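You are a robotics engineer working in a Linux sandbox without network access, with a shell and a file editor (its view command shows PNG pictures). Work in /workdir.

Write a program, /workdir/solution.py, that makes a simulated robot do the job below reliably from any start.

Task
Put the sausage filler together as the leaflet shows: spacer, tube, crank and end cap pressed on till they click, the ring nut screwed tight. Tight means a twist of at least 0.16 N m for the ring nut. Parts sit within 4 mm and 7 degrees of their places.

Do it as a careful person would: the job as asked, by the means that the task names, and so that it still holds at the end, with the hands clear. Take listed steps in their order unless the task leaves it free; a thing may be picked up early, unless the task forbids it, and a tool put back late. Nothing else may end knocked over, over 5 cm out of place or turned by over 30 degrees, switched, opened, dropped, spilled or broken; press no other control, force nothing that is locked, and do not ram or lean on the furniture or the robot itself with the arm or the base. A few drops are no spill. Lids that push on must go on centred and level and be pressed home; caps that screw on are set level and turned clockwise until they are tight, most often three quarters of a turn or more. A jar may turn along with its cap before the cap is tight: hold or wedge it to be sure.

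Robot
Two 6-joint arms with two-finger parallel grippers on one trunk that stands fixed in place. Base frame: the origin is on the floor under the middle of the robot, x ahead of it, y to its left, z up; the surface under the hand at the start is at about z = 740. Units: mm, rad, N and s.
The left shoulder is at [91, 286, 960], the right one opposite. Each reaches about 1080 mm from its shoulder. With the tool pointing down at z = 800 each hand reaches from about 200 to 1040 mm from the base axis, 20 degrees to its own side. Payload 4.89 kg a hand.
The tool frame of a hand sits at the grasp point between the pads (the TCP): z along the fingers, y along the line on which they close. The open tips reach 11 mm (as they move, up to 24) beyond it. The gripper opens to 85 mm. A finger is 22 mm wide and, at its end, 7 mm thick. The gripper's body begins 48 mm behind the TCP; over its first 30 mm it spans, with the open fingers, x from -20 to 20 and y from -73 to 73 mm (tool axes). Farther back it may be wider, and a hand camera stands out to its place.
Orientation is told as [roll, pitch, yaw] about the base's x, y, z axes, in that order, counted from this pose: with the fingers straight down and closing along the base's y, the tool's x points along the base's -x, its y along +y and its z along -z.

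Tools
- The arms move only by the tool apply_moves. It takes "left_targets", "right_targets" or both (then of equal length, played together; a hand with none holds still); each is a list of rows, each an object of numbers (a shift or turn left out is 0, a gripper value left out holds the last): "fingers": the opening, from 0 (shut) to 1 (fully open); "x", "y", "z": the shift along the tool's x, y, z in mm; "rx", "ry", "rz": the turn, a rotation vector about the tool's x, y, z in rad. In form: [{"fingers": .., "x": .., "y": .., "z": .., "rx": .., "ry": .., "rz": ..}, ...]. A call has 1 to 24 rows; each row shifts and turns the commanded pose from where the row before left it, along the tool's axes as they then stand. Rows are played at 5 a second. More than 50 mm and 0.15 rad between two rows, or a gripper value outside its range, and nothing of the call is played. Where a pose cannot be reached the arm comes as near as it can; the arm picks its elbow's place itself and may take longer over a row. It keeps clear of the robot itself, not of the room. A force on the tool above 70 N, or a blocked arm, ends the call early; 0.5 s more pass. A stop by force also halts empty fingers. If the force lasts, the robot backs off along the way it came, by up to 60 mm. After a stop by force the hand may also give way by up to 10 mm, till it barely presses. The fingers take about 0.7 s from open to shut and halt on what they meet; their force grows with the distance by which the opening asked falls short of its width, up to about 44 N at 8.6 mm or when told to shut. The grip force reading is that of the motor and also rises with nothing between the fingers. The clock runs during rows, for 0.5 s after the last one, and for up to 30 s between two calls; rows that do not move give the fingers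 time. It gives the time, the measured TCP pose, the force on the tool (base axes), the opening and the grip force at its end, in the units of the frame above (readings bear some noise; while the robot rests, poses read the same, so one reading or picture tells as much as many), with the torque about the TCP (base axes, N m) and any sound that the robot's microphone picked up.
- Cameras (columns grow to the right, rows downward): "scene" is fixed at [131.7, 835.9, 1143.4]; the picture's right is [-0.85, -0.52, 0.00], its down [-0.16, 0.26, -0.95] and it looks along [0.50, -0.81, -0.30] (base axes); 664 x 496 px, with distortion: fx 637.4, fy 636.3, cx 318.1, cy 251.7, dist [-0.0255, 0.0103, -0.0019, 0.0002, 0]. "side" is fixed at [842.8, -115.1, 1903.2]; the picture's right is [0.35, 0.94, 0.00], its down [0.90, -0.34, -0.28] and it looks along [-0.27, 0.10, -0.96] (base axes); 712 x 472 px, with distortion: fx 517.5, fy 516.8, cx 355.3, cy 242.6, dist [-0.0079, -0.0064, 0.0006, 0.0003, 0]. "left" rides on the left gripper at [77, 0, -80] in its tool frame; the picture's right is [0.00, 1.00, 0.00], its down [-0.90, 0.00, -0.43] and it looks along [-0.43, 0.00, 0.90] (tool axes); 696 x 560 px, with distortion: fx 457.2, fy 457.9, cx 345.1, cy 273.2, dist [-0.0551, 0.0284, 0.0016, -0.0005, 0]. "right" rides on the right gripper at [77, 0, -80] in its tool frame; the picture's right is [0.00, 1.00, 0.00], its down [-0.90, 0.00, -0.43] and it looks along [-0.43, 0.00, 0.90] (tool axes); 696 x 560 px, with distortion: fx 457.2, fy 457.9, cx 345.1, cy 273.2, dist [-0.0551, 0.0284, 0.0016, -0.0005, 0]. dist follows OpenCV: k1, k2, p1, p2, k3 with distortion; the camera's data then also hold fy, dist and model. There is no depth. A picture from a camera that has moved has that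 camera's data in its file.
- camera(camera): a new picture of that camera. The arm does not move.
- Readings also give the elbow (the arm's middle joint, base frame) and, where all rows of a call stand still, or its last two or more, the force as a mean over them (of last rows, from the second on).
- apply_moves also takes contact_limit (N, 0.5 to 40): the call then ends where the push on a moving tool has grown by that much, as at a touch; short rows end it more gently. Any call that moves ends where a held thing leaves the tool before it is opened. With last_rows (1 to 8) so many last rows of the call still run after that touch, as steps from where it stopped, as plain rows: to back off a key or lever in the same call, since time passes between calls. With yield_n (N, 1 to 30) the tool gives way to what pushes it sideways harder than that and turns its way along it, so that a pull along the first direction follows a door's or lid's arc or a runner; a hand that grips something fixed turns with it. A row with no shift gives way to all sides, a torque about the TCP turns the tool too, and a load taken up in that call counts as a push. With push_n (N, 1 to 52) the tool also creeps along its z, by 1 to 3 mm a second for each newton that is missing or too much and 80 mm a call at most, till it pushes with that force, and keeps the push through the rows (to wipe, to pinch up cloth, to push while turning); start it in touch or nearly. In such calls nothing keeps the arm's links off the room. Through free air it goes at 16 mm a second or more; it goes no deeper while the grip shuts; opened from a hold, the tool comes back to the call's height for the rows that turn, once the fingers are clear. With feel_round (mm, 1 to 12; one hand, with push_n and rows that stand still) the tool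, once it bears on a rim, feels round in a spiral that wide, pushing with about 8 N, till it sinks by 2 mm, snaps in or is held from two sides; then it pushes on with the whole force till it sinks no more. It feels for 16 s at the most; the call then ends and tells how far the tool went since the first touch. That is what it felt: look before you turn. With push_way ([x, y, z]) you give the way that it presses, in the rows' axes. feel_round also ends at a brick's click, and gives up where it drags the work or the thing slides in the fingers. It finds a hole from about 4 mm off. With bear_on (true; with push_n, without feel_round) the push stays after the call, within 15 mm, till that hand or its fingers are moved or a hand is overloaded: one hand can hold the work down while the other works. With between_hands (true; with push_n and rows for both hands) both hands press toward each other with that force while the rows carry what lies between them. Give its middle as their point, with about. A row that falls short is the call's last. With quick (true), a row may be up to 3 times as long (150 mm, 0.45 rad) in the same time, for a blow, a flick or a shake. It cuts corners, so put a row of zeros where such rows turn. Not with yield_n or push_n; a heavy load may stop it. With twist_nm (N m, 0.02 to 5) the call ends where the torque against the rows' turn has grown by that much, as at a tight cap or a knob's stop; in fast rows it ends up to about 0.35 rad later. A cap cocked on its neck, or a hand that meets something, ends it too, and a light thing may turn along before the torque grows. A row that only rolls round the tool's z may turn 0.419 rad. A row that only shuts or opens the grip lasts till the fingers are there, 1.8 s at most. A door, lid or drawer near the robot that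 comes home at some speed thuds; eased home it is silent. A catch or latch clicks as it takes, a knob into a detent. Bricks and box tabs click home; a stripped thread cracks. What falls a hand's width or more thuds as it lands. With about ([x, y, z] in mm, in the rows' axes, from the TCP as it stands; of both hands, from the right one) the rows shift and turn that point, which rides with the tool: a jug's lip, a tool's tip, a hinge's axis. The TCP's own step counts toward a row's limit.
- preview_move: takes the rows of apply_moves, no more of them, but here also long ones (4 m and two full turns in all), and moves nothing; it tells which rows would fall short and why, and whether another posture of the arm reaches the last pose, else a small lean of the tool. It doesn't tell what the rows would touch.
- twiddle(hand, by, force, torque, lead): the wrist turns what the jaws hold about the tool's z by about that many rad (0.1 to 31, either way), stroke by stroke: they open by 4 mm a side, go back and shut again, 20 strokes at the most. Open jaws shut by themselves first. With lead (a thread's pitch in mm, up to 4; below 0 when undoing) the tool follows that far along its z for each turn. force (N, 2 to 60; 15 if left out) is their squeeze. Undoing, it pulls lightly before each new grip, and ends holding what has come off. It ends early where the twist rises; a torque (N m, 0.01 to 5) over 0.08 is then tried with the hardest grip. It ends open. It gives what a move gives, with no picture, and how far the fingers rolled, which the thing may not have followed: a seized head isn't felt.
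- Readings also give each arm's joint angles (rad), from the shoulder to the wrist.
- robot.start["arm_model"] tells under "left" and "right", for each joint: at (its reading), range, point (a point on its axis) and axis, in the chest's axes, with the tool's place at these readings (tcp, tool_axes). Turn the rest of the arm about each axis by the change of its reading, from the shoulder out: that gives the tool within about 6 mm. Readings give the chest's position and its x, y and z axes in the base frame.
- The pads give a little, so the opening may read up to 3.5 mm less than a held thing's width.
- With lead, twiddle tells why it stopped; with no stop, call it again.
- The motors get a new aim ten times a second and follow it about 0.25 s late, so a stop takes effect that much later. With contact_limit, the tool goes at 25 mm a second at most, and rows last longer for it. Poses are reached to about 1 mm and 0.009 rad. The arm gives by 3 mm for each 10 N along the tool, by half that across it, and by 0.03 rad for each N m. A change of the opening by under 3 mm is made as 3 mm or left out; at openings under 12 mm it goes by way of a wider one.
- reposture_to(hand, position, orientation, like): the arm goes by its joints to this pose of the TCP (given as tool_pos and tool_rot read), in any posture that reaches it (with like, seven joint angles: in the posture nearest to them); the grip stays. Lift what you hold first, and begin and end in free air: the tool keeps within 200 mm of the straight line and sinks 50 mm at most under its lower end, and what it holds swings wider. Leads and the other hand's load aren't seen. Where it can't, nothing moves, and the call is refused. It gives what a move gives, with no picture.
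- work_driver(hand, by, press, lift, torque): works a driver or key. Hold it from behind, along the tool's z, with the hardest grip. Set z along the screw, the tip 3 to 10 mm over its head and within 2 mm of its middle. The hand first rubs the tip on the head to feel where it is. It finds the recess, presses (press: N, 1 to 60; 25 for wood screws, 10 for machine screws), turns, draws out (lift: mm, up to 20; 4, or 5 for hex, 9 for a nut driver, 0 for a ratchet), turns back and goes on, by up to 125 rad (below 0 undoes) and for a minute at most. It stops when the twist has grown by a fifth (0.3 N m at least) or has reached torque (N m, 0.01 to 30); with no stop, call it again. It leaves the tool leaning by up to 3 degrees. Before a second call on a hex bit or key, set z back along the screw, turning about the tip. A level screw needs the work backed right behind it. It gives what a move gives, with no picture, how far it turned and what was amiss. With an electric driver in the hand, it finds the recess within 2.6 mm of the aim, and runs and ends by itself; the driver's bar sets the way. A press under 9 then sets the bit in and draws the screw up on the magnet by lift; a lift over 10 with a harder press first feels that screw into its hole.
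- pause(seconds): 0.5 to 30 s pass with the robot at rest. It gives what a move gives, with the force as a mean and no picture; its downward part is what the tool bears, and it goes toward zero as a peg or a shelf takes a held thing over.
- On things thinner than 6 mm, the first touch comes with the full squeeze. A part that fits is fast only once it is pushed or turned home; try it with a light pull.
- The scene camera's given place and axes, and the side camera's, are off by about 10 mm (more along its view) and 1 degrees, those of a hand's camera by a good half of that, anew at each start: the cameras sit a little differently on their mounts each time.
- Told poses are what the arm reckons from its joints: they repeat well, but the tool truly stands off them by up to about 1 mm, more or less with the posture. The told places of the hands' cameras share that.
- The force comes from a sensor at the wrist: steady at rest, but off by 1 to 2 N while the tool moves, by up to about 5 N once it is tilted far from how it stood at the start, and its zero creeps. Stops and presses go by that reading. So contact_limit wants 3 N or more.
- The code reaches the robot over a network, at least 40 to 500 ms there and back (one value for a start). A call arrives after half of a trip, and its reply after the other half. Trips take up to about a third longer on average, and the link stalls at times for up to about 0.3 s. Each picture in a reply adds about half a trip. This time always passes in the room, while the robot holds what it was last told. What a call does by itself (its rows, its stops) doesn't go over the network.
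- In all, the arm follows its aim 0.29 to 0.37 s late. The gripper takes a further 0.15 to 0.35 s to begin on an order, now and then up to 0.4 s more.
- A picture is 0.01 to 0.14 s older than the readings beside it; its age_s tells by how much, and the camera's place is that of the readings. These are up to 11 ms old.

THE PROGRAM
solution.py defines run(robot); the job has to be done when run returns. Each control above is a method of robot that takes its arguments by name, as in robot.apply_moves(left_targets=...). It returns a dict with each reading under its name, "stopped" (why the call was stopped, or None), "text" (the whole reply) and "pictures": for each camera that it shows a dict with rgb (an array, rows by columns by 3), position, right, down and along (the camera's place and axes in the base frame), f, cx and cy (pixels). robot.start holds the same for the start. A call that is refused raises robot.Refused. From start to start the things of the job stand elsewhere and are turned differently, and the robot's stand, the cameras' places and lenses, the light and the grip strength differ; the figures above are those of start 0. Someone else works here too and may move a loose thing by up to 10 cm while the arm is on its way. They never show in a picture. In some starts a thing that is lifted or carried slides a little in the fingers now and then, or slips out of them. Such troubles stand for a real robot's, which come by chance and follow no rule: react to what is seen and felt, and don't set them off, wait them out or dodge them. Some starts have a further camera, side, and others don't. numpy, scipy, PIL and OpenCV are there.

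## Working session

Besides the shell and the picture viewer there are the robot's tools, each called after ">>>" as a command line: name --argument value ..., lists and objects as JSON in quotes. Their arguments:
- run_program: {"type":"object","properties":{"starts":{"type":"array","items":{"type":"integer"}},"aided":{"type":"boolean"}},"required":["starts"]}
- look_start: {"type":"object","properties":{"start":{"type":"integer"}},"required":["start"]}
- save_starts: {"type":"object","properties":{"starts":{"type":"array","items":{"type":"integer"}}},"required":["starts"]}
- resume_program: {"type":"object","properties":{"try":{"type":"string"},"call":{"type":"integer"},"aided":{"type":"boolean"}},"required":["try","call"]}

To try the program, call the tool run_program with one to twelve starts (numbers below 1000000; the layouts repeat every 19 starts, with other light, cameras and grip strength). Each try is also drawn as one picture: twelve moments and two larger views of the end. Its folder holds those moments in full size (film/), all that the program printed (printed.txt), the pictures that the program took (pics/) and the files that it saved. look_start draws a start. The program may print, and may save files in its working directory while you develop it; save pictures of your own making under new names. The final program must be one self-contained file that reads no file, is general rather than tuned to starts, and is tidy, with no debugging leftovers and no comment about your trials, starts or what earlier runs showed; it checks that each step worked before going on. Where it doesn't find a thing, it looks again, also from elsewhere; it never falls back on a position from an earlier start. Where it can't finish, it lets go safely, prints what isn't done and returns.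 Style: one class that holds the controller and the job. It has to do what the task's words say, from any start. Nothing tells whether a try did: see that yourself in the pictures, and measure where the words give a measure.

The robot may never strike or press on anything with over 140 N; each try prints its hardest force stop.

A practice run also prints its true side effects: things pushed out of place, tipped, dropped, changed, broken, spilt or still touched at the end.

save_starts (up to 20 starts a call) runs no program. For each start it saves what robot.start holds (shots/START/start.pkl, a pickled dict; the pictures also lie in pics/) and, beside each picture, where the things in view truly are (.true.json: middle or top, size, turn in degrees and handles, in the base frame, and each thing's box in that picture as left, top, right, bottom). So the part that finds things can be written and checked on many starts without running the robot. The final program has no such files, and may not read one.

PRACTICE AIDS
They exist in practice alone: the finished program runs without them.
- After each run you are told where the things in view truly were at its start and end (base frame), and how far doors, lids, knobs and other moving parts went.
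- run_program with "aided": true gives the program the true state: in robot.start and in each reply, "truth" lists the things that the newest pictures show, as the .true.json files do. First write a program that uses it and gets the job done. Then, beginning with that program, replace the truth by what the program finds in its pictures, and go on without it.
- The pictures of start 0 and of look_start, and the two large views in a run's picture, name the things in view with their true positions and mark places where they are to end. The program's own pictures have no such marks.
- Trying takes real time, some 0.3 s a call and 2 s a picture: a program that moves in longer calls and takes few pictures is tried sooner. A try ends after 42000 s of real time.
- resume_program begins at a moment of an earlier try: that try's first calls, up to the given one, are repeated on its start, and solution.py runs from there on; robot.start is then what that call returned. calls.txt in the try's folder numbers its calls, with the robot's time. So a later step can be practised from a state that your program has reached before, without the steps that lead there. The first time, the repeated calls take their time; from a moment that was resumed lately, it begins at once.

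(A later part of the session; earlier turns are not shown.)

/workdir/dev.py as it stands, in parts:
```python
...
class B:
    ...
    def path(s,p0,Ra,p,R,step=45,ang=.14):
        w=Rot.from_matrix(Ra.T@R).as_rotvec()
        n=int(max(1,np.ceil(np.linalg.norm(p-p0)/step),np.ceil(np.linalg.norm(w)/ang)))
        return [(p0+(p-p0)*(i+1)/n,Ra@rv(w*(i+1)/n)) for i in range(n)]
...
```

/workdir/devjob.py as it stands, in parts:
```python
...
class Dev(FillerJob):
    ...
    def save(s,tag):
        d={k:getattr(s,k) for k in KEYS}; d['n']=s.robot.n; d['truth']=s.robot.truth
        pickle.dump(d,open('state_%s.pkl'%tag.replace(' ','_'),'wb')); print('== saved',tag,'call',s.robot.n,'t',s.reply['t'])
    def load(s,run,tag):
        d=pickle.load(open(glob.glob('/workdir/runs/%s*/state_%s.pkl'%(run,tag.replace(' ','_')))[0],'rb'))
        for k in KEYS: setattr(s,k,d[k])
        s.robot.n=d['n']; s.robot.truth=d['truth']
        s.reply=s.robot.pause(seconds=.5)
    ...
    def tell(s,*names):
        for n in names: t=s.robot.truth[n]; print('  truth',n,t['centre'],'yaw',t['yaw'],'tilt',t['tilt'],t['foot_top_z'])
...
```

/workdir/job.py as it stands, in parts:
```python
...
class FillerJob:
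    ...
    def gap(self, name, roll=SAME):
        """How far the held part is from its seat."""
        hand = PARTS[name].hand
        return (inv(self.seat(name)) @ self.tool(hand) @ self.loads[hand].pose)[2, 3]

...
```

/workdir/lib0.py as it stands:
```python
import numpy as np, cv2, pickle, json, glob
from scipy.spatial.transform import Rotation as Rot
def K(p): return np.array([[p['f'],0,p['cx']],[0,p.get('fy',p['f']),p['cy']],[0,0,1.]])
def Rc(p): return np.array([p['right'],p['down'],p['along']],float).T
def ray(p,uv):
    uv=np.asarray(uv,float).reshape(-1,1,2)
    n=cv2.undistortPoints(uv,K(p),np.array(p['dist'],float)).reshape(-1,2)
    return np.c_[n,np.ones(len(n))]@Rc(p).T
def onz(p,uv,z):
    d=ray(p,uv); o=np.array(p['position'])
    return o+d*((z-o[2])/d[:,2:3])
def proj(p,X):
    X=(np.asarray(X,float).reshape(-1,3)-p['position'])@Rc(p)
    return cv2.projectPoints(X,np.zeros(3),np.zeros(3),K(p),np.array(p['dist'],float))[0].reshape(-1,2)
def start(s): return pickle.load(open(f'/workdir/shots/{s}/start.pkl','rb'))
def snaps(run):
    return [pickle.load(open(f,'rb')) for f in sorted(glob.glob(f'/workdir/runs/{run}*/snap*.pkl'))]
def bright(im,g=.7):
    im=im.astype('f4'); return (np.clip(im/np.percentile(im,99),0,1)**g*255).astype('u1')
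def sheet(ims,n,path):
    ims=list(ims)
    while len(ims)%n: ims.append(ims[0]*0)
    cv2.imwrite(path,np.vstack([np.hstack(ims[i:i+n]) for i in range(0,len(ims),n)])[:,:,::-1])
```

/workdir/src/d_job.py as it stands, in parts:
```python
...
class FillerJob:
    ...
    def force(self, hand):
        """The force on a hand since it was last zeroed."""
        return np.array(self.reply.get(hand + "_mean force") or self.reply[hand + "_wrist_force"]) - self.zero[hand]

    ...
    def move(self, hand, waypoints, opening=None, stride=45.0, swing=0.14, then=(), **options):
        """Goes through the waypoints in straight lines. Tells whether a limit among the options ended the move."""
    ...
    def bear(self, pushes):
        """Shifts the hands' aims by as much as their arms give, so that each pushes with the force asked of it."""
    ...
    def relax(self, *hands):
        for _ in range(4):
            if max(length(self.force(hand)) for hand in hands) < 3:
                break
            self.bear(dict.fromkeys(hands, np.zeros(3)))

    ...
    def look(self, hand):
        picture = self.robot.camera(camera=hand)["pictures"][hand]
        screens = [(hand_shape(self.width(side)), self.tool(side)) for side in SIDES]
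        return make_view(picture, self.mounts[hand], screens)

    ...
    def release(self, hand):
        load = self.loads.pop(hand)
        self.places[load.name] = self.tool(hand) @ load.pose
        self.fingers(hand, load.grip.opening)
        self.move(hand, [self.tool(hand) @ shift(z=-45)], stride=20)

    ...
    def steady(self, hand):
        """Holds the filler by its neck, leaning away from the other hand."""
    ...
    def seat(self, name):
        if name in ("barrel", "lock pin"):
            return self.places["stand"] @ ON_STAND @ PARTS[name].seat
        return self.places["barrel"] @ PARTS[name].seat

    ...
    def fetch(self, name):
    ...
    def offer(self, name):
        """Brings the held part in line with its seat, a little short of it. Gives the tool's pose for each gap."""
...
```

```bash
cd /workdir && cat src/d_job.py
```

```text
# ---------------------------------------------------------------- the job

OTHER = {"left": "right", "right": "left"}
STILL = [np.zeros(6)] * 3


class Trouble(Exception):
    """Something went wrong that may be mended by looking and trying again."""


class FillerJob:
    def __init__(self, robot):
        self.robot = robot
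        self.reply = robot.start
        self.mounts = dict.fromkeys(SIDES, SAME)    # where each hand camera is, seen from where it is told to be
        self.zero = dict.fromkeys(SIDES, np.zeros(3))
        self.fixtures = {"table": (shape([block((0, 1600), (-1000, 1000), (-60, 0))]), shift(z=TABLE))}
        self.places = {}                            # the pose of each part that is not in a hand
        self.loads = {}                             # what each hand carries
        self.fitted = []
        self.steadying = None
        self.lenses = {hand: make_view(robot.start["pictures"][hand], SAME, []) for hand in SIDES}
        self.aims = {hand: self.lenses[hand].told @ inv(CAMERA) for hand in SIDES}
        self.bias = {hand: self.aims[hand][:3, 3] - robot.start[hand + "_tool_pos"] for hand in SIDES}

    # ------------------------------------------------------------ moving

    def tool(self, hand):
        axes = Rotation.from_euler("xyz", self.reply[hand + "_tool_rot"]).as_matrix()
        return pose(self.reply[hand + "_tool_pos"] + self.bias[hand], axes) @ DOWN

    def width(self, hand):
        return self.reply[hand + "_gripper_width"]

    def force(self, hand):
        """The force on a hand since it was last zeroed."""
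        return np.array(self.reply.get(hand + "_mean force") or self.reply[hand + "_wrist_force"]) - self.zero[hand]

    def zero_force(self, hand):
        self.zero[hand] = self.zero[hand] + self.force(hand)

    def play(self, steps, opening=None, **options):
        """Plays a list of steps for each hand, and keeps track of where the hands are told to be."""
        rows = {hand + "_targets": [dict(zip(("x", "y", "z", "rx", "ry", "rz"), map(float, step)))
                                    for step in steps[hand]] for hand in steps}
        for hand in steps if opening is not None else ():
            rows[hand + "_targets"][0]["fingers"] = min(opening / 85, 1.0)
        self.reply = self.robot.apply_moves(**rows, **options)
        for hand in steps:
            for step in steps[hand]:
                self.aims[hand] = self.aims[hand] @ twist(step)
            miss = untwist(inv(self.aims[hand]) @ self.tool(hand))
            lost = self.reply["stopped"] or "push_n" in options or length(miss[:3]) > 2 or length(miss[3:]) > 0.02
            self.aims[hand] = self.aims[hand] @ twist(miss * (1.0 if lost else 0.3))
        return self.reply["stopped"]

    def fingers(self, hand, opening):
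        self.play({hand: STILL[:1]}, opening)

    def move(self, hand, waypoints, opening=None, stride=45.0, swing=0.14, then=(), **options):
        """Goes through the waypoints in straight lines. Tells whether a limit among the options ended the move."""
        poses = [self.aims[hand], *along_path(self.aims[hand], waypoints, stride, swing)]
        steps = [untwist(inv(a) @ b) for a, b in zip(poses, poses[1:])] + list(then)
        for first in range(0, len(steps), 24):
            stopped = self.play({hand: steps[first:first + 24]}, None if first else opening, **options)
            if stopped and not options:
                raise Trouble(f"the {hand} arm was stopped ({stopped})")
            if stopped:
                return True
        return False

    def settle(self, hand, goal):
        """Goes gently to a pose, and takes the force there as zero."""
        self.move(hand, [goal], stride=15, then=STILL)
        self.zero_force(hand)

    def bear(self, pushes):
        """Shifts the hands' aims by as much as their arms give, so that each pushes with the force asked of it."""
        steps = {}
        for hand, push in pushes.items():
            lacking = (push + self.force(hand)) @ self.tool(hand)[:3, :3]
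            steps[hand] = [np.r_[GIVE * lacking / 3, 0, 0, 0]] * 3 + STILL
        self.play(steps)
        self.aims.update({hand: self.tool(hand) for hand in pushes})

    def relax(self, *hands):
        for _ in range(4):
            if max(length(self.force(hand)) for hand in hands) < 3:
                break
            self.bear(dict.fromkeys(hands, np.zeros(3)))

    # ------------------------------------------------------------ keeping clear

    def things(self, skip=()):
        return [*(item for name, item in self.fixtures.items() if name not in skip),
                *((PARTS[name], T) for name, T in self.places.items() if name not in skip)]

    def balls(self, hand, poses, opening, load=None):
        """Balls that fill the hand, its load and its wrist at each pose, and the arm's margins there."""
        own = hand_balls(opening)
        if load:
            cloud = moved(load.pose, PARTS[load.name].cloud[::3])
            own = np.vstack([own, np.c_[cloud, np.ones(len(cloud))]])
        margins, wrist = posture(hand, poses)
        return np.concatenate([[np.c_[moved(T, own[:, :3]), own[:, 3]] for T in poses], wrist], 1), margins

    def strain(self, hand, poses, opening, skip=(), load=None, room=1.5, slack=0.0):
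        """For each tool pose, how cramped it is for the arm and the hand; infinite where it can't be taken."""
        balls, margins = self.balls(hand, poses, opening, load)
        flat = balls.reshape(-1, 4)
        gaps = np.full(len(flat), 70.0)
        other = OTHER[hand]
        for ball in self.balls(other, [self.tool(other)], self.width(other))[0][0]:
            if ball[3] > 5:
                gaps = np.minimum(gaps, length(flat[:, :3] - ball[:3]) - ball[3] - flat[:, 3] - 3)
        for thing, T in self.things(skip):
            local = moved(inv(T), flat[:, :3])
            near = length(local - thing.middle) - flat[:, 3] < thing.radius + 70
            for solid in thing.bulk:
                gaps[near] = np.minimum(gaps[near], distance_to(solid, local[near]) - flat[near, 3])
        gaps = gaps.reshape(len(poses), -1)
        cost = np.exp(-margins).sum(1) + 0.3 * np.exp(-gaps / (room + 0.2 * balls[..., 3])).sum(1)
        return np.where((margins.min(1) > -0.2 * slack) & (gaps.min(1) > -slack), cost, np.inf)

    def route(self, hand, goal, opening):
        """The waypoints of the least cramped way to a pose, or None."""
        start, routes = self.tool(hand), []
        for top in np.arange(min(start[2, 3], goal[2, 3]), 1130, 40):
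            up, over = (shift(z=max(top - T[2, 3], 0)) @ T for T in (start, goal))
            middle = (up[:3, 3] + over[:3, 3]) / 2
            for via in ([], [shift(*middle) @ DOWN], [shift(min(middle[0], 580), *middle[1:]) @ DOWN]):
                waypoints = [up, *via, over, goal]
                poses = along_path(start, waypoints, 25, 0.2)
                cost = self.strain(hand, poses, opening, load=self.loads.get(hand), room=5, slack=1.5)
                routes.append((np.sum(cost + 0.3), waypoints))
        cost, waypoints = min(routes, key=lambda route: route[0])
        return waypoints if cost < np.inf else None

    def travel(self, hand, goal, opening=None):
        waypoints = self.route(hand, goal, max(self.width(hand), opening or 0))
        if waypoints is None:
            raise Trouble(f"the {hand} hand has no free way")
        self.move(hand, waypoints, opening)

    def park(self, hand):
        self.travel(hand, shift(500, 400 * SIDES[hand], 1020) @ DOWN)

    # ------------------------------------------------------------ looking

    def look(self, hand):
        picture = self.robot.camera(camera=hand)["pictures"][hand]
        screens = [(hand_shape(self.width(side)), self.tool(side)) for side in SIDES]
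        return make_view(picture, self.mounts[hand], screens)

    def look_from(self, hand, point, bearing, dip, distance):
        """Looks at a point along a bearing and so many degrees downward; None if the hand can't get there."""
        eye = shift(*point) @ turn(EZ, bearing) @ turn(EY, dip) @ frame(EX, EZ) @ shift(z=-distance)
        goal = eye @ inv(CAMERA)
        waypoints = self.strain(hand, [goal], 85)[0] < 5 and self.route(hand, goal, 85)
        if not waypoints:
            return None
        self.move(hand, waypoints, 85)
        return self.look(hand)

    def peek(self, hand, like, thing, T, point, aside=False):
        """Takes a close picture of a point of a thing, with the tool turned like the given pose or well aside of it."""
        swings = [(axis, degrees) for axis in (EX, EY, EX + EY, EX - EY) for degrees in (-50, -35, 35, 50)]
        load, opening = self.loads.get(hand), self.width(hand) if hand in self.loads else 85
        around = moved(T, thing.cloud)
        around = around[np.argsort(length(around - point))[:150:3]]
        screens = [item for item in self.things(["table"]) if item[1] is not T]
        goals, costs = [], []
        for (axis, degrees), distance in itertools.product(swings if aside else [(EX, 0)], (180, 220, 270)):
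            eye = pose(point, (like @ CAMERA)[:3, :3]) @ turn(axis, degrees) @ shift(z=-distance)
            goals.append(eye @ inv(CAMERA))
            blockers = [(PARTS[load.name], goals[-1] @ load.pose)] if load else []
            seen = in_sight(changed(self.lenses[hand], eye=eye), around, screens + blockers).mean()
            costs.append(3 * (1 - seen) + distance / 200 - abs(degrees) / 40 + 2 * max(eye[2, 2] + 0.5, 0))
        costs = costs + self.strain(hand, goals, opening, load=load, room=6)
        for i in np.argsort(costs)[:3]:
            waypoints = costs[i] < np.inf and self.route(hand, goals[i], opening)
            if waypoints:
                self.move(hand, waypoints, None if load else 85)
                return [self.look(hand)]
        return []

    def refit(self, name, views, spread):
        """Fits a resting part to the views. Tells what share of its edges was seen."""
        part, guess = PARTS[name], self.places[name]
        found = fit(part, guess, views, shift(*moved(guess, part.middle)), spread, self.things([name, "table"]))
        if found.share > 0.3:
            self.places[name] = found.pose
        return found.share

    def calibrate(self, hand):
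        """Finds how the hand's camera sits on its mount, from the stand as it is seen from several sides."""
        stand, seen = PARTS["stand"], []
        for bearing, dip, distance in ((0, 60, 270), (60, 50, 260), (100, 70, 240), (0, 85, 230), (-60, 50, 260),
                                       (-100, 70, 240), (25, 42, 300), (-25, 72, 330)):
            guess = self.places["stand"]
            view = len(seen) < 6 and self.look_from(hand, moved(guess, (0, 0, 50)), bearing, dip, distance)
            if not view:
                continue
            found = fit(stand, guess, [view], guess @ shift(z=50), (8, 8, 8, 1.5, 1.5, 2.5))
            if found.share > 0.35:
                points = edges(stand, found.pose, view)[0]
                seen.append((view, points, project(view, moved(found.swollen, points))))
        if len(seen) < 3:
            raise Trouble(f"the {hand} camera can't make out the stand")
        level = shift(*guess[:2, 3], TABLE) @ turn(EZ, heading(guess[:, 0]))

        def misses(x):
            rows = [(to_pixels(view, moved(inv(view.told @ twist(x[:6])) @ level @ twist(x[6:]), points))
                     - pixels).ravel() * 2 / np.sqrt(len(points)) for view, points, pixels in seen]
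            return np.concatenate([*rows, x / (6, 6, 6, 0.015, 0.015, 0.015, 30, 30, 0.7, 0.002, 0.002, 0.2)])

        x = least_squares(misses, np.zeros(12), x_scale="jac").x
        self.mounts[hand], self.places["stand"] = twist(x[:6]), level @ twist(x[6:])

    def survey(self, hand):
        views = []
        for x, y in ((520, 420), (770, 420), (650, 300), (770, 170), (520, 170)):
            self.travel(hand, shift(x, y * SIDES[hand], 1090) @ DOWN, 85)
            views.append(self.look(hand))
        return views

    def sight_filler(self, views, base):
        """Fits the stand, or the barrel with what is fast on it, and moves all fitted parts along with it."""
        names = [name for name in self.fitted if name == base or base == "barrel" and PARTS[name].clicks]
        before = self.places[base]
        thing = joined([(PARTS[name], inv(before) @ self.places[name]) for name in names])
        screens = self.things([*names, "table"])
        found = fit(thing, before, views, before, (3, 3, 1, 0.5, 0.5, 2), screens)
        if found.share < 0.3:
            raise Trouble(f"the {base} is not where it was")
        for name in self.fitted:
            self.places[name] = found.pose @ inv(before) @ self.places[name]

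    def sight_load(self, hand, views):
        """Finds how the part sits in the fingers. From then on it hides from the views what is behind it."""
        load, tool = self.loads[hand], views[-1].told @ inv(CAMERA)
        part = PARTS[load.name]
        pivot = pose(moved(tool @ load.pose, load.grip.point), tool[:3, :3])
        found = fit(part, tool @ load.pose, views[-1:], pivot, (1, 0.7, 1, 0.7, 3, 0.7))
        if found.share < 0.3:
            raise Trouble(f"the {load.name} has shifted in the fingers")
        load.pose = inv(tool) @ found.pose
        for view in views:
            view.screens.append((part, view.told @ inv(CAMERA) @ load.pose))

    # ------------------------------------------------------------ taking and leaving

    def grip_strains(self, hand, T, grips, skip=()):
        costs = np.zeros(len(grips))
        for opening in {g.opening for g in grips}:
            some = [i for i, g in enumerate(grips) if g.opening == opening]
            for back in (0, 20, 70):
                costs[some] += self.strain(hand, [T @ grips[i].tool @ shift(z=-back) for i in some], opening, skip)
        return costs

    def take(self, hand, name, chosen):
        """Looks at a part from two sides on the way to it, grips it and lifts it."""
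        part, T = PARTS[name], self.places[name]
        views = self.peek(hand, T @ chosen.tool, part, T, moved(T, part.middle), aside=True)
        if views and self.refit(name, views, (4, 4, 1.5, 3, 3, 4)) < 0.3:
            raise Trouble(f"the {name} is not where it was")
        self.travel(hand, self.places[name] @ chosen.tool @ shift(z=-50))
        if self.refit(name, [*views, self.look(hand)], (2.5, 2.5, 2, 4, 4, 4)) < 0.3:
            raise Trouble(f"the {name} is not where it was")
        goal = self.places[name] @ chosen.tool
        self.move(hand, [goal @ shift(z=-40)], chosen.opening, then=STILL)
        if self.move(hand, [goal], stride=4.5, contact_limit=7):
            raise Trouble(f"the fingers met something on their way to the {name}")
        self.fingers(hand, 0)
        if abs(self.width(hand) - chosen.width) > 4.5:
            raise Trouble(f"the fingers did not close on the {name}")
        self.loads[hand] = Data(name=name, grip=chosen, pose=inv(chosen.tool))
        del self.places[name]
        self.move(hand, [shift(z=12 if name == "stand" else 45) @ goal], stride=12)

    def release(self, hand):
        load = self.loads.pop(hand)
        self.places[load.name] = self.tool(hand) @ load.pose
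        self.fingers(hand, load.grip.opening)
        self.move(hand, [self.tool(hand) @ shift(z=-45)], stride=20)

    def lower(self, hand, T):
        """Sets the load down at a pose on the table or a tray."""
        goal = T @ inv(self.loads[hand].pose)
        self.settle(hand, shift(z=6) @ goal)
        self.move(hand, [shift(z=-4) @ goal], stride=1.5, contact_limit=4)
        self.release(hand)

    def steady(self, hand):
        """Holds the filler by its neck, leaning away from the other hand."""
        if self.steadying == hand:
            return
        barrel = self.places["barrel"]
        holds = [g for g in NECK_HOLDS if g.tool[0, 2] * SIDES[hand] > 0.6]
        costs = self.grip_strains(hand, barrel, holds)
        chosen = holds[np.argmin(costs)]
        self.travel(hand, barrel @ chosen.tool @ shift(z=-80), chosen.opening)
        self.sight_filler([self.look(hand)], "barrel")
        goal = self.places["barrel"] @ chosen.tool
        self.move(hand, [goal @ shift(z=-25)])
        self.settle(hand, goal)
        self.fingers(hand, 0)
        self.steadying = hand
        self.play({hand: STILL})
        self.relax(hand)

    def unsteady(self):
        if self.steadying:
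            hand, self.steadying = self.steadying, None
            self.relax(hand)
            self.fingers(hand, 70)
            self.move(hand, [self.tool(hand) @ shift(z=-80)])

    # ------------------------------------------------------------ the steps

    def seat(self, name):
        if name in ("barrel", "lock pin"):
            return self.places["stand"] @ ON_STAND @ PARTS[name].seat
        return self.places["barrel"] @ PARTS[name].seat

    def set_stand(self):
        """Turns the stand to face the robot, and brings it where both arms can work at it."""
        trays = np.array([self.fixtures[name][1][:3, 3] for name in ("green tray", "orange tray")])
        y = np.clip(0, trays[1, 1] + 250, trays[0, 1] - 250)
        goal = shift(trays[:, 0].mean() - 85, y, TABLE) @ turn(EZ, -90)
        now, grips = self.places["stand"], PARTS["stand"].grips
        costs = {hand: self.grip_strains(hand, now, grips) + self.grip_strains(hand, goal, grips, ["stand"])
                 for hand in SIDES}
        hand = min(SIDES, key=lambda side: costs[side].min())
        self.park(OTHER[hand])
        self.take(hand, "stand", grips[np.argmin(costs[hand])])
        self.travel(hand, shift(z=12) @ goal @ inv(self.loads[hand].pose))
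        self.lower(hand, goal)
        self.fitted.append("stand")

    def fetch(self, name):
        part = PARTS[name]
        costs = self.grip_strains(part.hand, self.places[name], part.grips)
        if part.period:
            costs += self.grip_strains(part.hand, self.seat(name), part.grips, [name])
        if costs.min() == np.inf:
            raise Trouble(f"there is no way to take the {name}")
        self.take(part.hand, name, part.grips[np.argmin(costs)])

    def gap(self, name, roll=SAME):
        """How far the held part is from its seat."""
        hand = PARTS[name].hand
        return (inv(self.seat(name)) @ self.tool(hand) @ self.loads[hand].pose)[2, 3]

    def offer(self, name):
        """Brings the held part in line with its seat, a little short of it. Gives the tool's pose for each gap."""
        part = PARTS[name]
        hand, load = part.hand, self.loads[part.hand]

        def tool_at(gap, roll):
            return self.seat(name) @ turn(EZ, roll) @ shift(z=gap) @ inv(load.pose)

        rolls = (0,) if part.period else range(0, 360, 10)
        costs = sum(self.strain(hand, [tool_at(gap, roll) for roll in rolls], load.grip.width, slack=2)
                    for gap in (part.stop + 3, part.entry + 30))
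        roll = rolls[np.argmin(costs)]
        base = "stand" if name in ("barrel", "lock pin") else "barrel"
        mouth = moved(self.seat(name), (0, 0, min(part.entry, 25) if name != "auger" else part.entry))
        views = [view for aside in (True, False)
                 for view in self.peek(hand, tool_at(0, roll), PARTS[base], self.places[base], mouth, aside)]
        self.sight_load(hand, views)
        self.sight_filler(views, base)
        self.travel(hand, tool_at(part.entry + 20, roll))
        self.settle(hand, tool_at(part.entry + 5, roll))
        return lambda gap: tool_at(gap, roll)

    def shove(self, name):
        """Pushes a part that is half way in the rest of its way, with shut fingers."""
        part, seat = PARTS[name], self.seat(name)
        gap = (inv(seat) @ self.places[name])[2, 3]
        costs = sum(self.strain(part.hand, [seat @ shift(z=z) @ g.tool for g in part.shoves], 0, [name], slack=2)
                    for z in (0, gap + 10))
        tool = part.shoves[np.argmin(costs)].tool
        self.fingers(part.hand, 0)
        self.travel(part.hand, seat @ shift(z=gap + 12) @ tool)
        self.settle(part.hand, seat @ shift(z=gap + 5) @ tool)
        self.move(part.hand, [seat @ shift(z=-4) @ tool], stride=2.5, contact_limit=8)
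        gap = (inv(seat) @ self.tool(part.hand) @ inv(tool))[2, 3]
        self.places[name] = seat @ shift(z=gap)
        self.move(part.hand, [seat @ shift(z=gap + 15) @ tool])
        return gap
```

```bash
cd /workdir && cat devjob.py solution.py fits.py devtools.py
```

```text
"""Dev harness round job.py: logging, truth, debug overlays, state for resume."""
import sys, os, pickle, time, glob
sys.path.insert(0,'/workdir')
import job
from job import *
from lib0 import bright
np.set_printoptions(precision=2,suppress=True,linewidth=170)
NAMES={'filler stand':'stand','filler barrel':'barrel','feed auger':'auger','feed hopper':'hopper','meat pusher':'pusher','star spacer':'spacer','sausage tube':'tube','hand crank':'crank'}
class Wrap:
    def __init__(s,r):
        s.r=r; s.start=r.start; s.Refused=r.Refused; s.n=0; s.truth={}; s.note(r.start); s.loud=False; s.npic=0
    def note(s,r):
        for t in r.get('truth') or []: s.truth[NAMES.get(t['name'],t['name'])]=t
    def __getattr__(s,k):
        def f(**a):
            r=getattr(s.r,k)(**a); s.n+=1; s.note(r)
            if k=='camera': s.npic+=1
            extra={q:v for q,v in r.items() if not q.startswith(('left','right','chest')) and q not in('t','text','pictures','truth','stopped','taken') and not q.startswith('stopped')}
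            if k!='camera' and (s.loud or r['stopped'] or extra):
                for h in SIDES:
                    if h+'_targets' in a or a.get('hand')==h:
                        print('  #%d t%.1f'%(s.n,r['t']),h[0],len(a.get(h+'_targets',())),{q:v for q,v in a.items() if 'targets' not in q and q!='push_way'} or '',r[h+'_tool_pos'],'F',r.get(h+'_mean force',r[h+'_wrist_force']),'T',r[h+'_torque'],'w',r[h+'_gripper_width'],(r['stopped'] or '').split('; the commanded')[0].replace('the force on the tool changed by as much as was asked','CONTACT'),extra or '')
            return r
        return f
def overlay(v,items,size=420,pad=14):
    uv=[project(v,moved(T,edges(s,T,v,scr,1.5)[0])) for s,T,scr in items]; a=np.vstack(uv)
    if not len(a): return cv2.resize(bright(v.image)[::-1,::-1],(size,size))
    c=(a.max(0)+a.min(0))/2; r=(a.max(0)-a.min(0)).max()/2+pad
    k=size/2/r; A=np.array([[-k,0,size/2+k*c[0]],[0,-k,size/2+k*c[1]]])
    im=cv2.warpAffine(bright(v.image),A,(size,size),flags=cv2.INTER_CUBIC)
    for p in uv[0]@A[:,:2].T+A[:,2]: cv2.circle(im,tuple(np.round(p*16).astype(int)),10,(0,255,255),-1,cv2.LINE_AA,4)
    return im
_fit=job.fit; NF=[0]
def name_of(thing): return next((n for n,p in PARTS.items() if p is thing),'filler')
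def logged_fit(thing,guess,views,pivot,spread,screens=(),**k):
    t0=time.time(); f=_fit(thing,guess,views,pivot,spread,screens,**k); T,share=f.pose,f.share; n=name_of(thing)
    d=untwist(inv(pivot)@T@inv(guess)@pivot); NF[0]+=1
    print('  fit%03d'%NF[0],n,'share %.2f'%share,'d',d[:3],np.degrees(d[3:]),'mid',moved(T,thing.middle),'swell %.3f'%(np.linalg.norm(f.swollen[:3,0])-1),'%.1fs'%(time.time()-t0))
    if os.path.basename(os.getcwd())!='workdir':
        im=overlay(views[-1],[(thing,T,screens)])
        if len(views)>1: im[-150:,:150]=overlay(views[0],[(thing,T,screens)],150)
        cv2.putText(im,'%d %s %.2f'%(NF[0],n,share),(4,16),0,.55,(255,255,0),2)
        cv2.imwrite('fit%03d.jpg'%NF[0],im[:,:,::-1])
    return f
job.fit=logged_fit
def true_pose(n,t):
    c=np.array(t['centre'],float); yaw=t['yaw']
    if n=='barrel': return shift(c[0],c[1],t['foot_top_z'][1]-69.5)@turn(EZ,yaw)
    if n=='auger': return shift(*c)@turn(EZ,yaw-90)@LYING@shift(z=-64)
    if n=='lock pin': return shift(*c)@turn(EZ,yaw+90)@LYING@shift(z=-33)
    T=shift(c[0],c[1],t['foot_top_z'][0])@turn(EZ,yaw)
    return T@shift(-36) if n=='crank' else T
KEYS=('mounts','zero','fixtures','places','loads','fitted','steadying','bias','aims')
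class Dev(FillerJob):
    def __init__(s,robot):
        w=Wrap(robot)
        if not {'left','right'}<=set(w.start.get('pictures') or {}):
            w.start={**pickle.load(open('/workdir/shots/0/start.pkl','rb')),**{k:v for k,v in w.start.items() if k!='pictures'}}
        super().__init__(w)
    def save(s,tag):
        d={k:getattr(s,k) for k in KEYS}; d['n']=s.robot.n; d['truth']=s.robot.truth
        pickle.dump(d,open('state_%s.pkl'%tag.replace(' ','_'),'wb')); print('== saved',tag,'call',s.robot.n,'t',s.reply['t'])
    def load(s,run,tag):
        d=pickle.load(open(glob.glob('/workdir/runs/%s*/state_%s.pkl'%(run,tag.replace(' ','_')))[0],'rb'))
        for k in KEYS: setattr(s,k,d[k])
        s.robot.n=d['n']; s.robot.truth=d['truth']
        s.reply=s.robot.pause(seconds=.5)
    def stub_trays(s):
        t=s.robot.truth
        for n in('green tray','orange tray'): s.fixtures[n]=(TRAY,shift(*t[n]['centre'][:2],TABLE)@turn(EZ,t[n]['yaw']))
        far=max(t[n]['centre'][0] for n in('green tray','orange tray'))+205
        s.fixtures['leaflet']=(shape([block((0,200),(-600,600),(0,330))]),shift(far,0,TABLE)@turn(EY,30))
    def stub_parts(s):
        for n in PARTS:
            if n!='stand': s.places[n]=true_pose(n,s.robot.truth[n])
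        for n in RESTS_ON: s.fixtures[n+' rest']=(RESTS_ON[n],s.places[n])
    def tell(s,*names):
        for n in names: t=s.robot.truth[n]; print('  truth',n,t['centre'],'yaw',t['yaw'],'tilt',t['tilt'],t['foot_top_z'])
    def begin(j):
        j.fixtures['unknown']=(shape([block((300,1200),(-800,800),(0,135))]),shift(z=TABLE))
        for h in SIDES: j.park(h)
        j.look('left'); j.look('right'); j.robot.camera(camera='side')
        j.stub_trays(); j.places['stand']=true_pose('stand',j.robot.truth['stand'])@shift(4,-5)
        for h in ('right','left'):
            j.calibrate(h); x=untwist(j.mounts[h]); print(h,x[:3],np.degrees(x[3:]),j.places['stand'][:3,3],heading(j.places['stand'][:,0])); j.tell('stand')
            j.park(h)
        del j.fixtures['unknown']; j.stub_parts()
import sys; sys.path.insert(0,'/workdir')
from devjob import *
def run(robot):
    j=Dev(robot); j.begin(); j.save('seen')
    j.set_stand(); j.save('stand')
    j.park('left')
    j.fetch('barrel'); at=j.offer('barrel')
    j.robot.loud=True
    j.move('right',[at(-3)],stride=2,contact_limit=6); print('gap',j.gap('barrel'))
    j.release('right'); j.fitted.append('barrel'); j.sight_filler([j.look('right')],'barrel'); print(inv(j.places['stand'])@j.places['barrel']); j.tell('barrel','stand')
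    j.park('right')
    j.save('barrel')
    for n in ('lock pin','auger'):
        j.fetch(n); at=j.offer(n); j.save('offered '+n)
        j.move('left',[at(PARTS[n].stop)],stride=3,contact_limit=6); print('gap',j.gap(n))
        j.release('left'); j.refit(n,[j.look('left')],(2,2,2,3,3,3)); j.tell(n)
        print('gap',j.shove(n)); j.fitted.append(n); j.look('left'); j.tell(n,'barrel')
        j.save(n)
import sys,glob,cv2,numpy as np
run=glob.glob('/workdir/runs/%s*'%sys.argv[1])[0]
fs=sorted(glob.glob(run+'/fit*.jpg'))
if len(sys.argv)>2:
    sel=[]
    for a in sys.argv[2:]:
        if '-' in a: p,q=a.split('-'); sel+=list(range(int(p),int(q)+1))
        else: sel.append(int(a))
    fs=[f for f in fs if int(f[-7:-4]) in sel]
ims=[cv2.imread(f) for f in fs]; n=min(len(ims),4 if len(ims)<=12 else 5)
while len(ims)%n: ims.append(ims[0]*0)
cv2.imwrite('/workdir/tmp/a.png',np.vstack([np.hstack(ims[i:i+n]) for i in range(0,len(ims),n)]))
from devjob import *
import json
def picture(run,n):
    f=glob.glob('/workdir/runs/%s*/pics/%03d_*.png'%(run,n))[0]
    p=json.load(open(f[:-4]+'.json')); p['rgb']=cv2.imread(f)[:,:,::-1]; p['hand']=f.split('_')[-1][:-4]; return p
def state(run,tag): return pickle.load(open(glob.glob('/workdir/runs/%s*/state_%s.pkl'%(run,tag))[0],'rb'))
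def show(ims,n=3,path='/workdir/tmp/a.png'):
    ims=list(ims)
    while len(ims)%n: ims.append(ims[0]*0)
    cv2.imwrite(path,np.vstack([np.hstack(ims[i:i+n]) for i in range(0,len(ims),n)])[:,:,::-1])
```

```bash
cd /workdir && cat > solution.py <<'EOF'
import sys; sys.path.insert(0,'/workdir')
from devjob import *
def run(robot):
    j=Dev(robot); j.load('009','auger')
    print(j.reply['text'])
    n='spacer'
    j.fetch(n); j.save('held '+n)
    j.robot.loud=True
    j.steady('right'); j.save('steady')
    at=j.offer(n); j.save('offered '+n)
    j.move('left',[at(-3)],stride=1.5,contact_limit=6); print('gap',j.gap(n)); j.look('left'); j.tell(n,'barrel','auger')
    j.save('touch '+n)
    way=-j.seat(n)[:3,2]
    for f in (8,14,20,26,32,38,44):
        j.bear({'left':f*way,'right':-f*way}); print(f,'gap',j.gap(n),j.force('left'),j.force('right'))
        print(j.reply['text'][-300:])
        j.look('left'); j.tell(n,'barrel')
    j.relax('left','right'); print('gap',j.gap(n))
    j.release('left'); j.look('left'); j.tell(n,'barrel','stand')
    j.save(n)
EOF
sed -n 1,5p runs/009_start8/calls.txt; tail -3 runs/009_start8/calls.txt
```

```text
1 2.5 s apply_moves
2 4.9 s apply_moves
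3 5.2 s camera
4 5.7 s camera
5 6.1 s camera
113 229.6 s apply_moves
114 230.7 s apply_moves
115 231.0 s camera
```

>>> resume_program --try "009_start8" --call 115 --aided true

```text
start 8: the program ran to its end; ended at 310 s after 44 calls; force stops 0; side effects: sf barrel is still touched; picture: runs/010_start8/film.png
truly, at the start (base frame, mm): filler stand middle [673.0, -73.0, 790.0], turned -164.0 degrees; filler barrel middle [797.0, -324.0, 807.0], turned -87.0 degrees; lock pin middle [605.0, 164.0, 763.0], turned -93.0 degrees; feed auger middle [805.0, 206.0, 767.0], turned -3.0 degrees; thrust collar middle [572.0, -363.0, 749.0], turned -102.0 degrees; feed hopper middle [796.0, -463.0, 768.0], turned -162.0 degrees; meat pusher middle [686.0, -462.0, 789.0], turned 125.0 degrees; star spacer middle [687.0, 289.0, 752.0], turned -37.0 degrees; sausage tube middle [703.0, 155.0, 782.0], turned -93.0 degrees; ring nut middle [575.0, 291.0, 759.0], turned -175.0 degrees; hand crank middle [683.0, -359.0, 774.0], turned -89.0 degrees; end cap middle [647.0, -562.0, 749.0], turned 48.0 degrees; green tray middle [701.0, 220.0, 754.0], turned -93.0 degrees; orange tray middle [708.0, -382.0, 755.0], turned -89.0 degrees
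truly, at the end (base frame, mm): filler stand middle [618.0, -29.0, 790.0], turned -90.0 degrees; filler barrel middle [618.0, -31.0, 876.0], turned 102.0 degrees; lock pin middle [611.0, -29.0, 823.0], turned -91.0 degrees; feed auger middle [619.0, -46.0, 869.0], turned -20.0 degrees; thrust collar middle [572.0, -363.0, 749.0], turned -102.0 degrees; feed hopper middle [796.0, -463.0, 768.0], turned -162.0 degrees; meat pusher middle [686.0, -462.0, 789.0], turned 125.0 degrees; star spacer middle [618.0, 17.0, 867.0], turned -179.0 degrees; sausage tube middle [702.0, 155.0, 782.0], turned -93.0 degrees; ring nut middle [574.0, 291.0, 759.0], turned -175.0 degrees; hand crank middle [683.0, -359.0, 774.0], turned -89.0 degrees; end cap middle [647.0, -562.0, 749.0], turned 48.0 degrees; green tray middle [700.0, 220.0, 754.0], turned -93.0 degrees; orange tray middle [708.0, -382.0, 755.0], turned -89.0 degrees; sausage filler leaflet middle [1002.0, -181.0, 873.0], turned -90.0 degrees
 6  [620.9, -40.0, 930.9] F [-0.63, -25.8, 7.76] T [-0.25, 0.07, -0.08] w 38.4  
38 gap 2.16953667481161 [-0.08 30.55  0.32] [ -0.57 -24.7    6.46]
6, 2.03, 0.815, 1.4]
right_elbow: [259.9, -384.8, 1333.0]
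left joints allow a turn about the tool's z of: [1.571, -4.363]
right joints allow a turn about the tool's z of: [1.571, -4.363]
chest position: [-0.0, -0.2, 959.8]
chest axes: [[1.0, 0.0, 0.0001], [0.0, 1.0, -0.0001], [-0.0001, 0.0001, 1.0]]
  truth spacer [619.0, 17.0, 866.0] yaw -179.0 tilt 93 [837.0, 896.0]
  truth barrel [619.0, -31.0, 876.0] yaw 92.0 tilt 93 [810.0, 941.0]
  #151 t297.7 l 6  [619.5, 33.4, 874.7] F [-2.48, 35.33, 1.56] T [0.09, -0.09, 0.12] w 45.1  
  #151 t297.7 r 6  [620.4, -37.0, 930.1] F [-2.92, -27.46, 6.9] T [-0.46, 0.28, 0.08] w 38.4  
44 gap 1.471752556749795 [-2.88 36.17  3.7 ] [ -2.86 -26.36   5.6 ]
2.033, 0.817, 1.407]
right_elbow: [261.0, -384.0, 1333.0]
left joints allow a turn about the tool's z of: [1.571, -4.363]
right joints allow a turn about the tool's z of: [1.571, -4.363]
chest position: [-0.2, -0.1, 959.8]
chest axes: [[1.0, 0.0, 0.0003], [0.0, 1.0, -0.0002], [-0.0003, 0.0002, 1.0]]
  truth spacer [619.0, 17.0, 866.0] yaw -179.0 tilt 93 [837.0, 895.0]
  truth barrel [619.0, -31.0, 876.0] yaw 90.0 tilt 93 [810.0, 941.0]
  #153 t300.2 l 6  [619.0, 33.2, 874.9] F [1.75, 11.22, -6.27] T [0.1, -0.15, 0.26] w 45.1  
  #153 t300.2 r 6  [619.6, -37.4, 930.0] F [-0.95, -10.78, 0.04] T [-0.29, 0.08, -0.1] w 38.4  
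  #154 t302.4 l 6  [619.0, 33.3, 874.7] F [1.28, 5.04, -4.64] T [0.0, -0.13, 0.21] w 45.1  
  #154 t302.4 r 6  [619.2, -37.5, 929.9] F [-0.59, -6.94, -0.97] T [-0.29, 0.02, -0.14] w 38.4  
  #155 t304.5 l 6  [619.0, 33.2, 874.7] F [-0.49, 1.92, -4.12] T [-0.01, -0.15, 0.17] w 45.1  
  #155 t304.5 r 6  [619.1, -37.8, 929.8] F [-0.36, -4.34, -0.86] T [-0.21, -0.02, -0.25] w 38.4  
  #156 t306.6 l 6  [619.2, 33.2, 875.2] F [0.15, -0.07, -4.84] T [-0.05, -0.1, 0.17] w 45.1  
  #156 t306.6 r 6  [619.4, -38.2, 930.1] F [-0.52, -2.33, -2.03] T [-0.17, 0.01, -0.13] w 38.4  
gap 1.2040468008774177
  #157 t308.1 l 1  [619.4, 33.3, 875.9] F [0.24, -0.98, -3.22] T [-0.16, -0.09, -0.06] w 59.2  
  #158 t309.6 l 3  [623.9, 65.8, 906.8] F [0.1, -1.6, -2.6] T [-0.12, -0.11, -0.06] w 59.2  
  truth spacer [618.0, 17.0, 867.0] yaw -179.0 tilt 92 [837.0, 896.0]
  truth barrel [618.0, -31.0, 876.0] yaw 102.0 tilt 92 [811.0, 941.0]
  truth stand [618.0, -29.0, 790.0] yaw -90.0 tilt 0 [740.0, 840.0]
== saved spacer call 159 t 309.6
```

```bash
cd /workdir && cat runs/010_start8/printed.txt | grep -v "^chest\|joints allow\|_elbow" | cut -c1-220 | head -120; python fits.py 010
```

```text
t: 232.4
left_tool_pos: [609.5, 36.9, 883.0]
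left_tool_rot: [0.529, -0.01, -1.557]
left_wrist_force: [-1.4, -0.2, 2.2]
left_mean force: [-1.43, -0.16, 2.24]
left_torque: [0.03, 0.06, 0.02]
left_gripper_width: 0.0
left_finger_force: 37.3
left_joint angles: [0.496, 0.497, 0.0, 1.897, 2.871, 1.812, -1.117]
right_tool_pos: [498.6, -399.1, 1021.3]
right_tool_rot: [0.0, 0.005, -0.003]
right_wrist_force: [-0.1, -0.1, 0.2]
right_mean force: [-0.1, -0.06, 0.07]
right_torque: [0.02, -0.02, 0.0]
right_gripper_width: 64.3
right_finger_force: 0.1
right_joint angles: [-0.262, -0.129, 0.0, 2.004, 1.871, 1.573, -0.258]
  fit001 spacer share 0.81 d [-0.55 -1.08  0.59] [ 0.07 -0.44 -0.  ] mid [686.45 287.92 752.59] swell 0.003 0.1s
  fit002 spacer share 0.85 d [ 0.06  0.93 -1.34] [-0.05  0.2   0.  ] mid [686.51 288.84 751.25] swell 0.010 0.2s
== saved held spacer call 124 t 251.2
  #125 t254.8 r 13  [635.4, -98.5, 986.1] F [-0.6, -0.7, 0.5] T [0.05, -0.07, -0.03] w 64.3  
  fit003 filler share 0.88 d [ 0.82  0.7  -0.17] [-0.01  0.11 -0.89] mid [619.71 -34.54 875.39] swell -0.000 0.2s
  #127 t256.7 r 2  [625.5, -62.3, 947.4] F [-0.6, -1.0, 0.7] T [0.09, -0.06, -0.05] w 64.3  
  #128 t258.7 r 5  [621.5, -45.6, 929.4] F [-0.06, -1.1, 1.3] T [0.01, 0.0, 0.05] w 64.3  
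  #129 t261.2 r 1  [621.3, -45.6, 929.5] F [-0.13, -1.27, 1.51] T [0.16, -0.07, 0.01] w 38.4  
  #130 t262.8 r 3  [621.3, -45.7, 929.5] F [0.1, -1.38, 1.49] T [0.0, -0.02, 0.01] w 38.4  
== saved steady call 130 t 262.8
  #131 t268.5 l 22  [562.4, 58.8, 1021.0] F [-0.9, 0.1, 0.6] T [0.01, -0.05, 0.01] w 44.8  
  #133 t271.8 l 9  [629.2, 73.8, 925.2] F [0.4, -1.4, -2.3] T [-0.1, -0.05, -0.08] w 44.8  
  fit004 spacer share 0.79 d [ 1.02 -0.25 -0.79] [-0.03  0.06 -0.03] mid [627.81  54.07 917.57] swell 0.011 0.1s
  fit005 filler share 0.58 d [-0.3  -1.38 -0.3 ] [-0.02  0.05  0.27] mid [618.33 -34.25 875.08] swell 0.004 0.1s
  #135 t274.3 l 3  [619.5, 63.4, 876.2] F [0.2, -0.8, -1.7] T [-0.08, -0.13, -0.04] w 44.8  
  #136 t276.3 l 5  [619.6, 48.5, 875.8] F [0.4, -0.84, -2.14] T [-0.15, -0.06, -0.07] w 44.8  
== saved offered spacer call 136 t 276.3
  #137 t279.6 l 13 {'contact_limit': 6} [619.8, 34.7, 876.0] F [0.6, 0.0, -2.4] T [-0.14, -0.07, -0.1] w 44.8 stopped in row 13 (left hand): CONTACT 
gap 2.6648776227076176
  truth spacer [619.0, 14.0, 868.0] yaw -180.0 tilt 90 [839.0, 896.0]
  truth barrel [619.0, -34.0, 875.0] yaw -62.0 tilt 90 [811.0, 938.0]
  truth auger [619.0, -49.0, 867.0] yaw 0.0 tilt 90 [848.0, 886.0]
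== saved touch spacer call 138 t 279.6
  #139 t282.2 l 6  [619.6, 34.6, 875.9] F [1.6, 2.63, -0.29] T [-0.16, -0.04, -0.14] w 44.8  
  #139 t282.2 r 6  [621.3, -45.7, 929.5] F [-0.84, -4.76, 2.71] T [0.13, -0.14, 0.01] w 38.4  
8 gap 2.568899866634979 [1.2  3.47 1.85] [-0.78 -3.66  1.41]
1.667, 2.028, 0.801, 1.374]
  truth spacer [619.0, 14.0, 868.0] yaw -180.0 tilt 90 [839.0, 896.0]
  truth barrel [619.0, -34.0, 875.0] yaw 93.0 tilt 90 [811.0, 938.0]
  #141 t284.8 l 6  [620.0, 34.7, 875.9] F [-0.56, 11.2, -0.45] T [-0.17, -0.03, -0.22] w 44.8  
  #141 t284.8 r 6  [621.3, -45.4, 929.6] F [-0.48, -10.52, 2.69] T [0.08, -0.14, -0.03] w 38.4  
14 gap 2.681112964014904 [-0.96 12.04  1.69] [-0.42 -9.42  1.39]
 2.03, 0.805, 1.377]
  truth spacer [619.0, 14.0, 867.0] yaw -180.0 tilt 90 [839.0, 896.0]
  truth barrel [619.0, -33.0, 875.0] yaw 90.0 tilt 90 [811.0, 938.0]
  #143 t287.3 l 6  [619.9, 35.0, 875.6] F [0.14, 15.29, 0.95] T [-0.16, -0.06, -0.21] w 44.8  
  #143 t287.3 r 6  [621.3, -44.7, 929.9] F [-0.43, -14.88, 5.05] T [-0.05, 0.0, -0.11] w 38.4  
20 gap 2.9679481420711404 [-0.26 16.13  3.09] [ -0.37 -13.78   3.75]
, 2.03, 0.81, 1.382]
  truth spacer [619.0, 15.0, 867.0] yaw -179.0 tilt 90 [838.0, 896.0]
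  truth barrel [619.0, -33.0, 875.0] yaw 90.0 tilt 91 [811.0, 939.0]
  #145 t289.9 l 6  [620.2, 35.2, 875.6] F [-1.8, 23.28, -0.41] T [-0.07, -0.03, -0.26] w 44.8  
  #145 t289.9 r 6  [621.3, -43.7, 930.0] F [-0.02, -20.22, 5.0] T [-0.18, -0.25, -0.04] w 38.4  
26 gap 3.2314074963063497 [-2.2  24.12  1.73] [  0.04 -19.12   3.7 ]
2.032, 0.813, 1.389]
  truth spacer [619.0, 15.0, 867.0] yaw -179.0 tilt 91 [838.0, 896.0]
  truth barrel [619.0, -32.0, 875.0] yaw 90.0 tilt 91 [811.0, 939.0]
  #147 t292.5 l 6  [620.2, 35.1, 875.1] F [-0.84, 26.99, -0.7] T [0.04, -0.08, -0.19] w 44.8  
  #147 t292.5 r 6  [621.3, -42.0, 930.4] F [0.33, -22.43, 5.36] T [-0.28, 0.07, 0.01] w 38.4  
32 gap 3.1587694888288844 [-1.24 27.83  1.44] [  0.39 -21.33   4.06]
 2.03, 0.815, 1.396]
  truth spacer [619.0, 16.0, 867.0] yaw -179.0 tilt 92 [838.0, 896.0]
  truth barrel [619.0, -32.0, 875.0] yaw 90.0 tilt 92 [811.0, 940.0]
  #149 t295.1 l 6  [619.9, 34.1, 874.7] F [0.32, 29.71, -1.82] T [0.01, -0.08, -0.34] w 44.8  
  #149 t295.1 r 6  [620.9, -40.0, 930.9] F [-0.63, -25.8, 7.76] T [-0.25, 0.07, -0.08] w 38.4  
38 gap 2.16953667481161 [-0.08 30.55  0.32] [ -0.57 -24.7    6.46]
6, 2.03, 0.815, 1.4]
  truth spacer [619.0, 17.0, 866.0] yaw -179.0 tilt 93 [837.0, 896.0]
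  truth barrel [619.0, -31.0, 876.0] yaw 92.0 tilt 93 [810.0, 941.0]
  #151 t297.7 l 6  [619.5, 33.4, 874.7] F [-2.48, 35.33, 1.56] T [0.09, -0.09, 0.12] w 45.1  
  #151 t297.7 r 6  [620.4, -37.0, 930.1] F [-2.92, -27.46, 6.9] T [-0.46, 0.28, 0.08] w 38.4  
44 gap 1.471752556749795 [-2.88 36.17  3.7 ] [ -2.86 -26.36   5.6 ]
2.033, 0.817, 1.407]
  truth spacer [619.0, 17.0, 866.0] yaw -179.0 tilt 93 [837.0, 895.0]
  truth barrel [619.0, -31.0, 876.0] yaw 90.0 tilt 93 [810.0, 941.0]
  #153 t300.2 l 6  [619.0, 33.2, 874.9] F [1.75, 11.22, -6.27] T [0.1, -0.15, 0.26] w 45.1  
  #153 t300.2 r 6  [619.6, -37.4, 930.0] F [-0.95, -10.78, 0.04] T [-0.29, 0.08, -0.1] w 38.4  
  #154 t302.4 l 6  [619.0, 33.3, 874.7] F [1.28, 5.04, -4.64] T [0.0, -0.13, 0.21] w 45.1  
  #154 t302.4 r 6  [619.2, -37.5, 929.9] F [-0.59, -6.94, -0.97] T [-0.29, 0.02, -0.14] w 38.4  
  #155 t304.5 l 6  [619.0, 33.2, 874.7] F [-0.49, 1.92, -4.12] T [-0.01, -0.15, 0.17] w 45.1  
  #155 t304.5 r 6  [619.1, -37.8, 929.8] F [-0.36, -4.34, -0.86] T [-0.21, -0.02, -0.25] w 38.4  
  #156 t306.6 l 6  [619.2, 33.2, 875.2] F [0.15, -0.07, -4.84] T [-0.05, -0.1, 0.17] w 45.1  
  #156 t306.6 r 6  [619.4, -38.2, 930.1] F [-0.52, -2.33, -2.03] T [-0.17, 0.01, -0.13] w 38.4  
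gap 1.2040468008774177
  #157 t308.1 l 1  [619.4, 33.3, 875.9] F [0.24, -0.98, -3.22] T [-0.16, -0.09, -0.06] w 59.2  
  #158 t309.6 l 3  [623.9, 65.8, 906.8] F [0.1, -1.6, -2.6] T [-0.12, -0.11, -0.06] w 59.2  
  truth spacer [618.0, 17.0, 867.0] yaw -179.0 tilt 92 [837.0, 896.0]
  truth barrel [618.0, -31.0, 876.0] yaw 102.0 tilt 92 [811.0, 941.0]
  truth stand [618.0, -29.0, 790.0] yaw -90.0 tilt 0 [740.0, 840.0]
== saved spacer call 159 t 309.6
```

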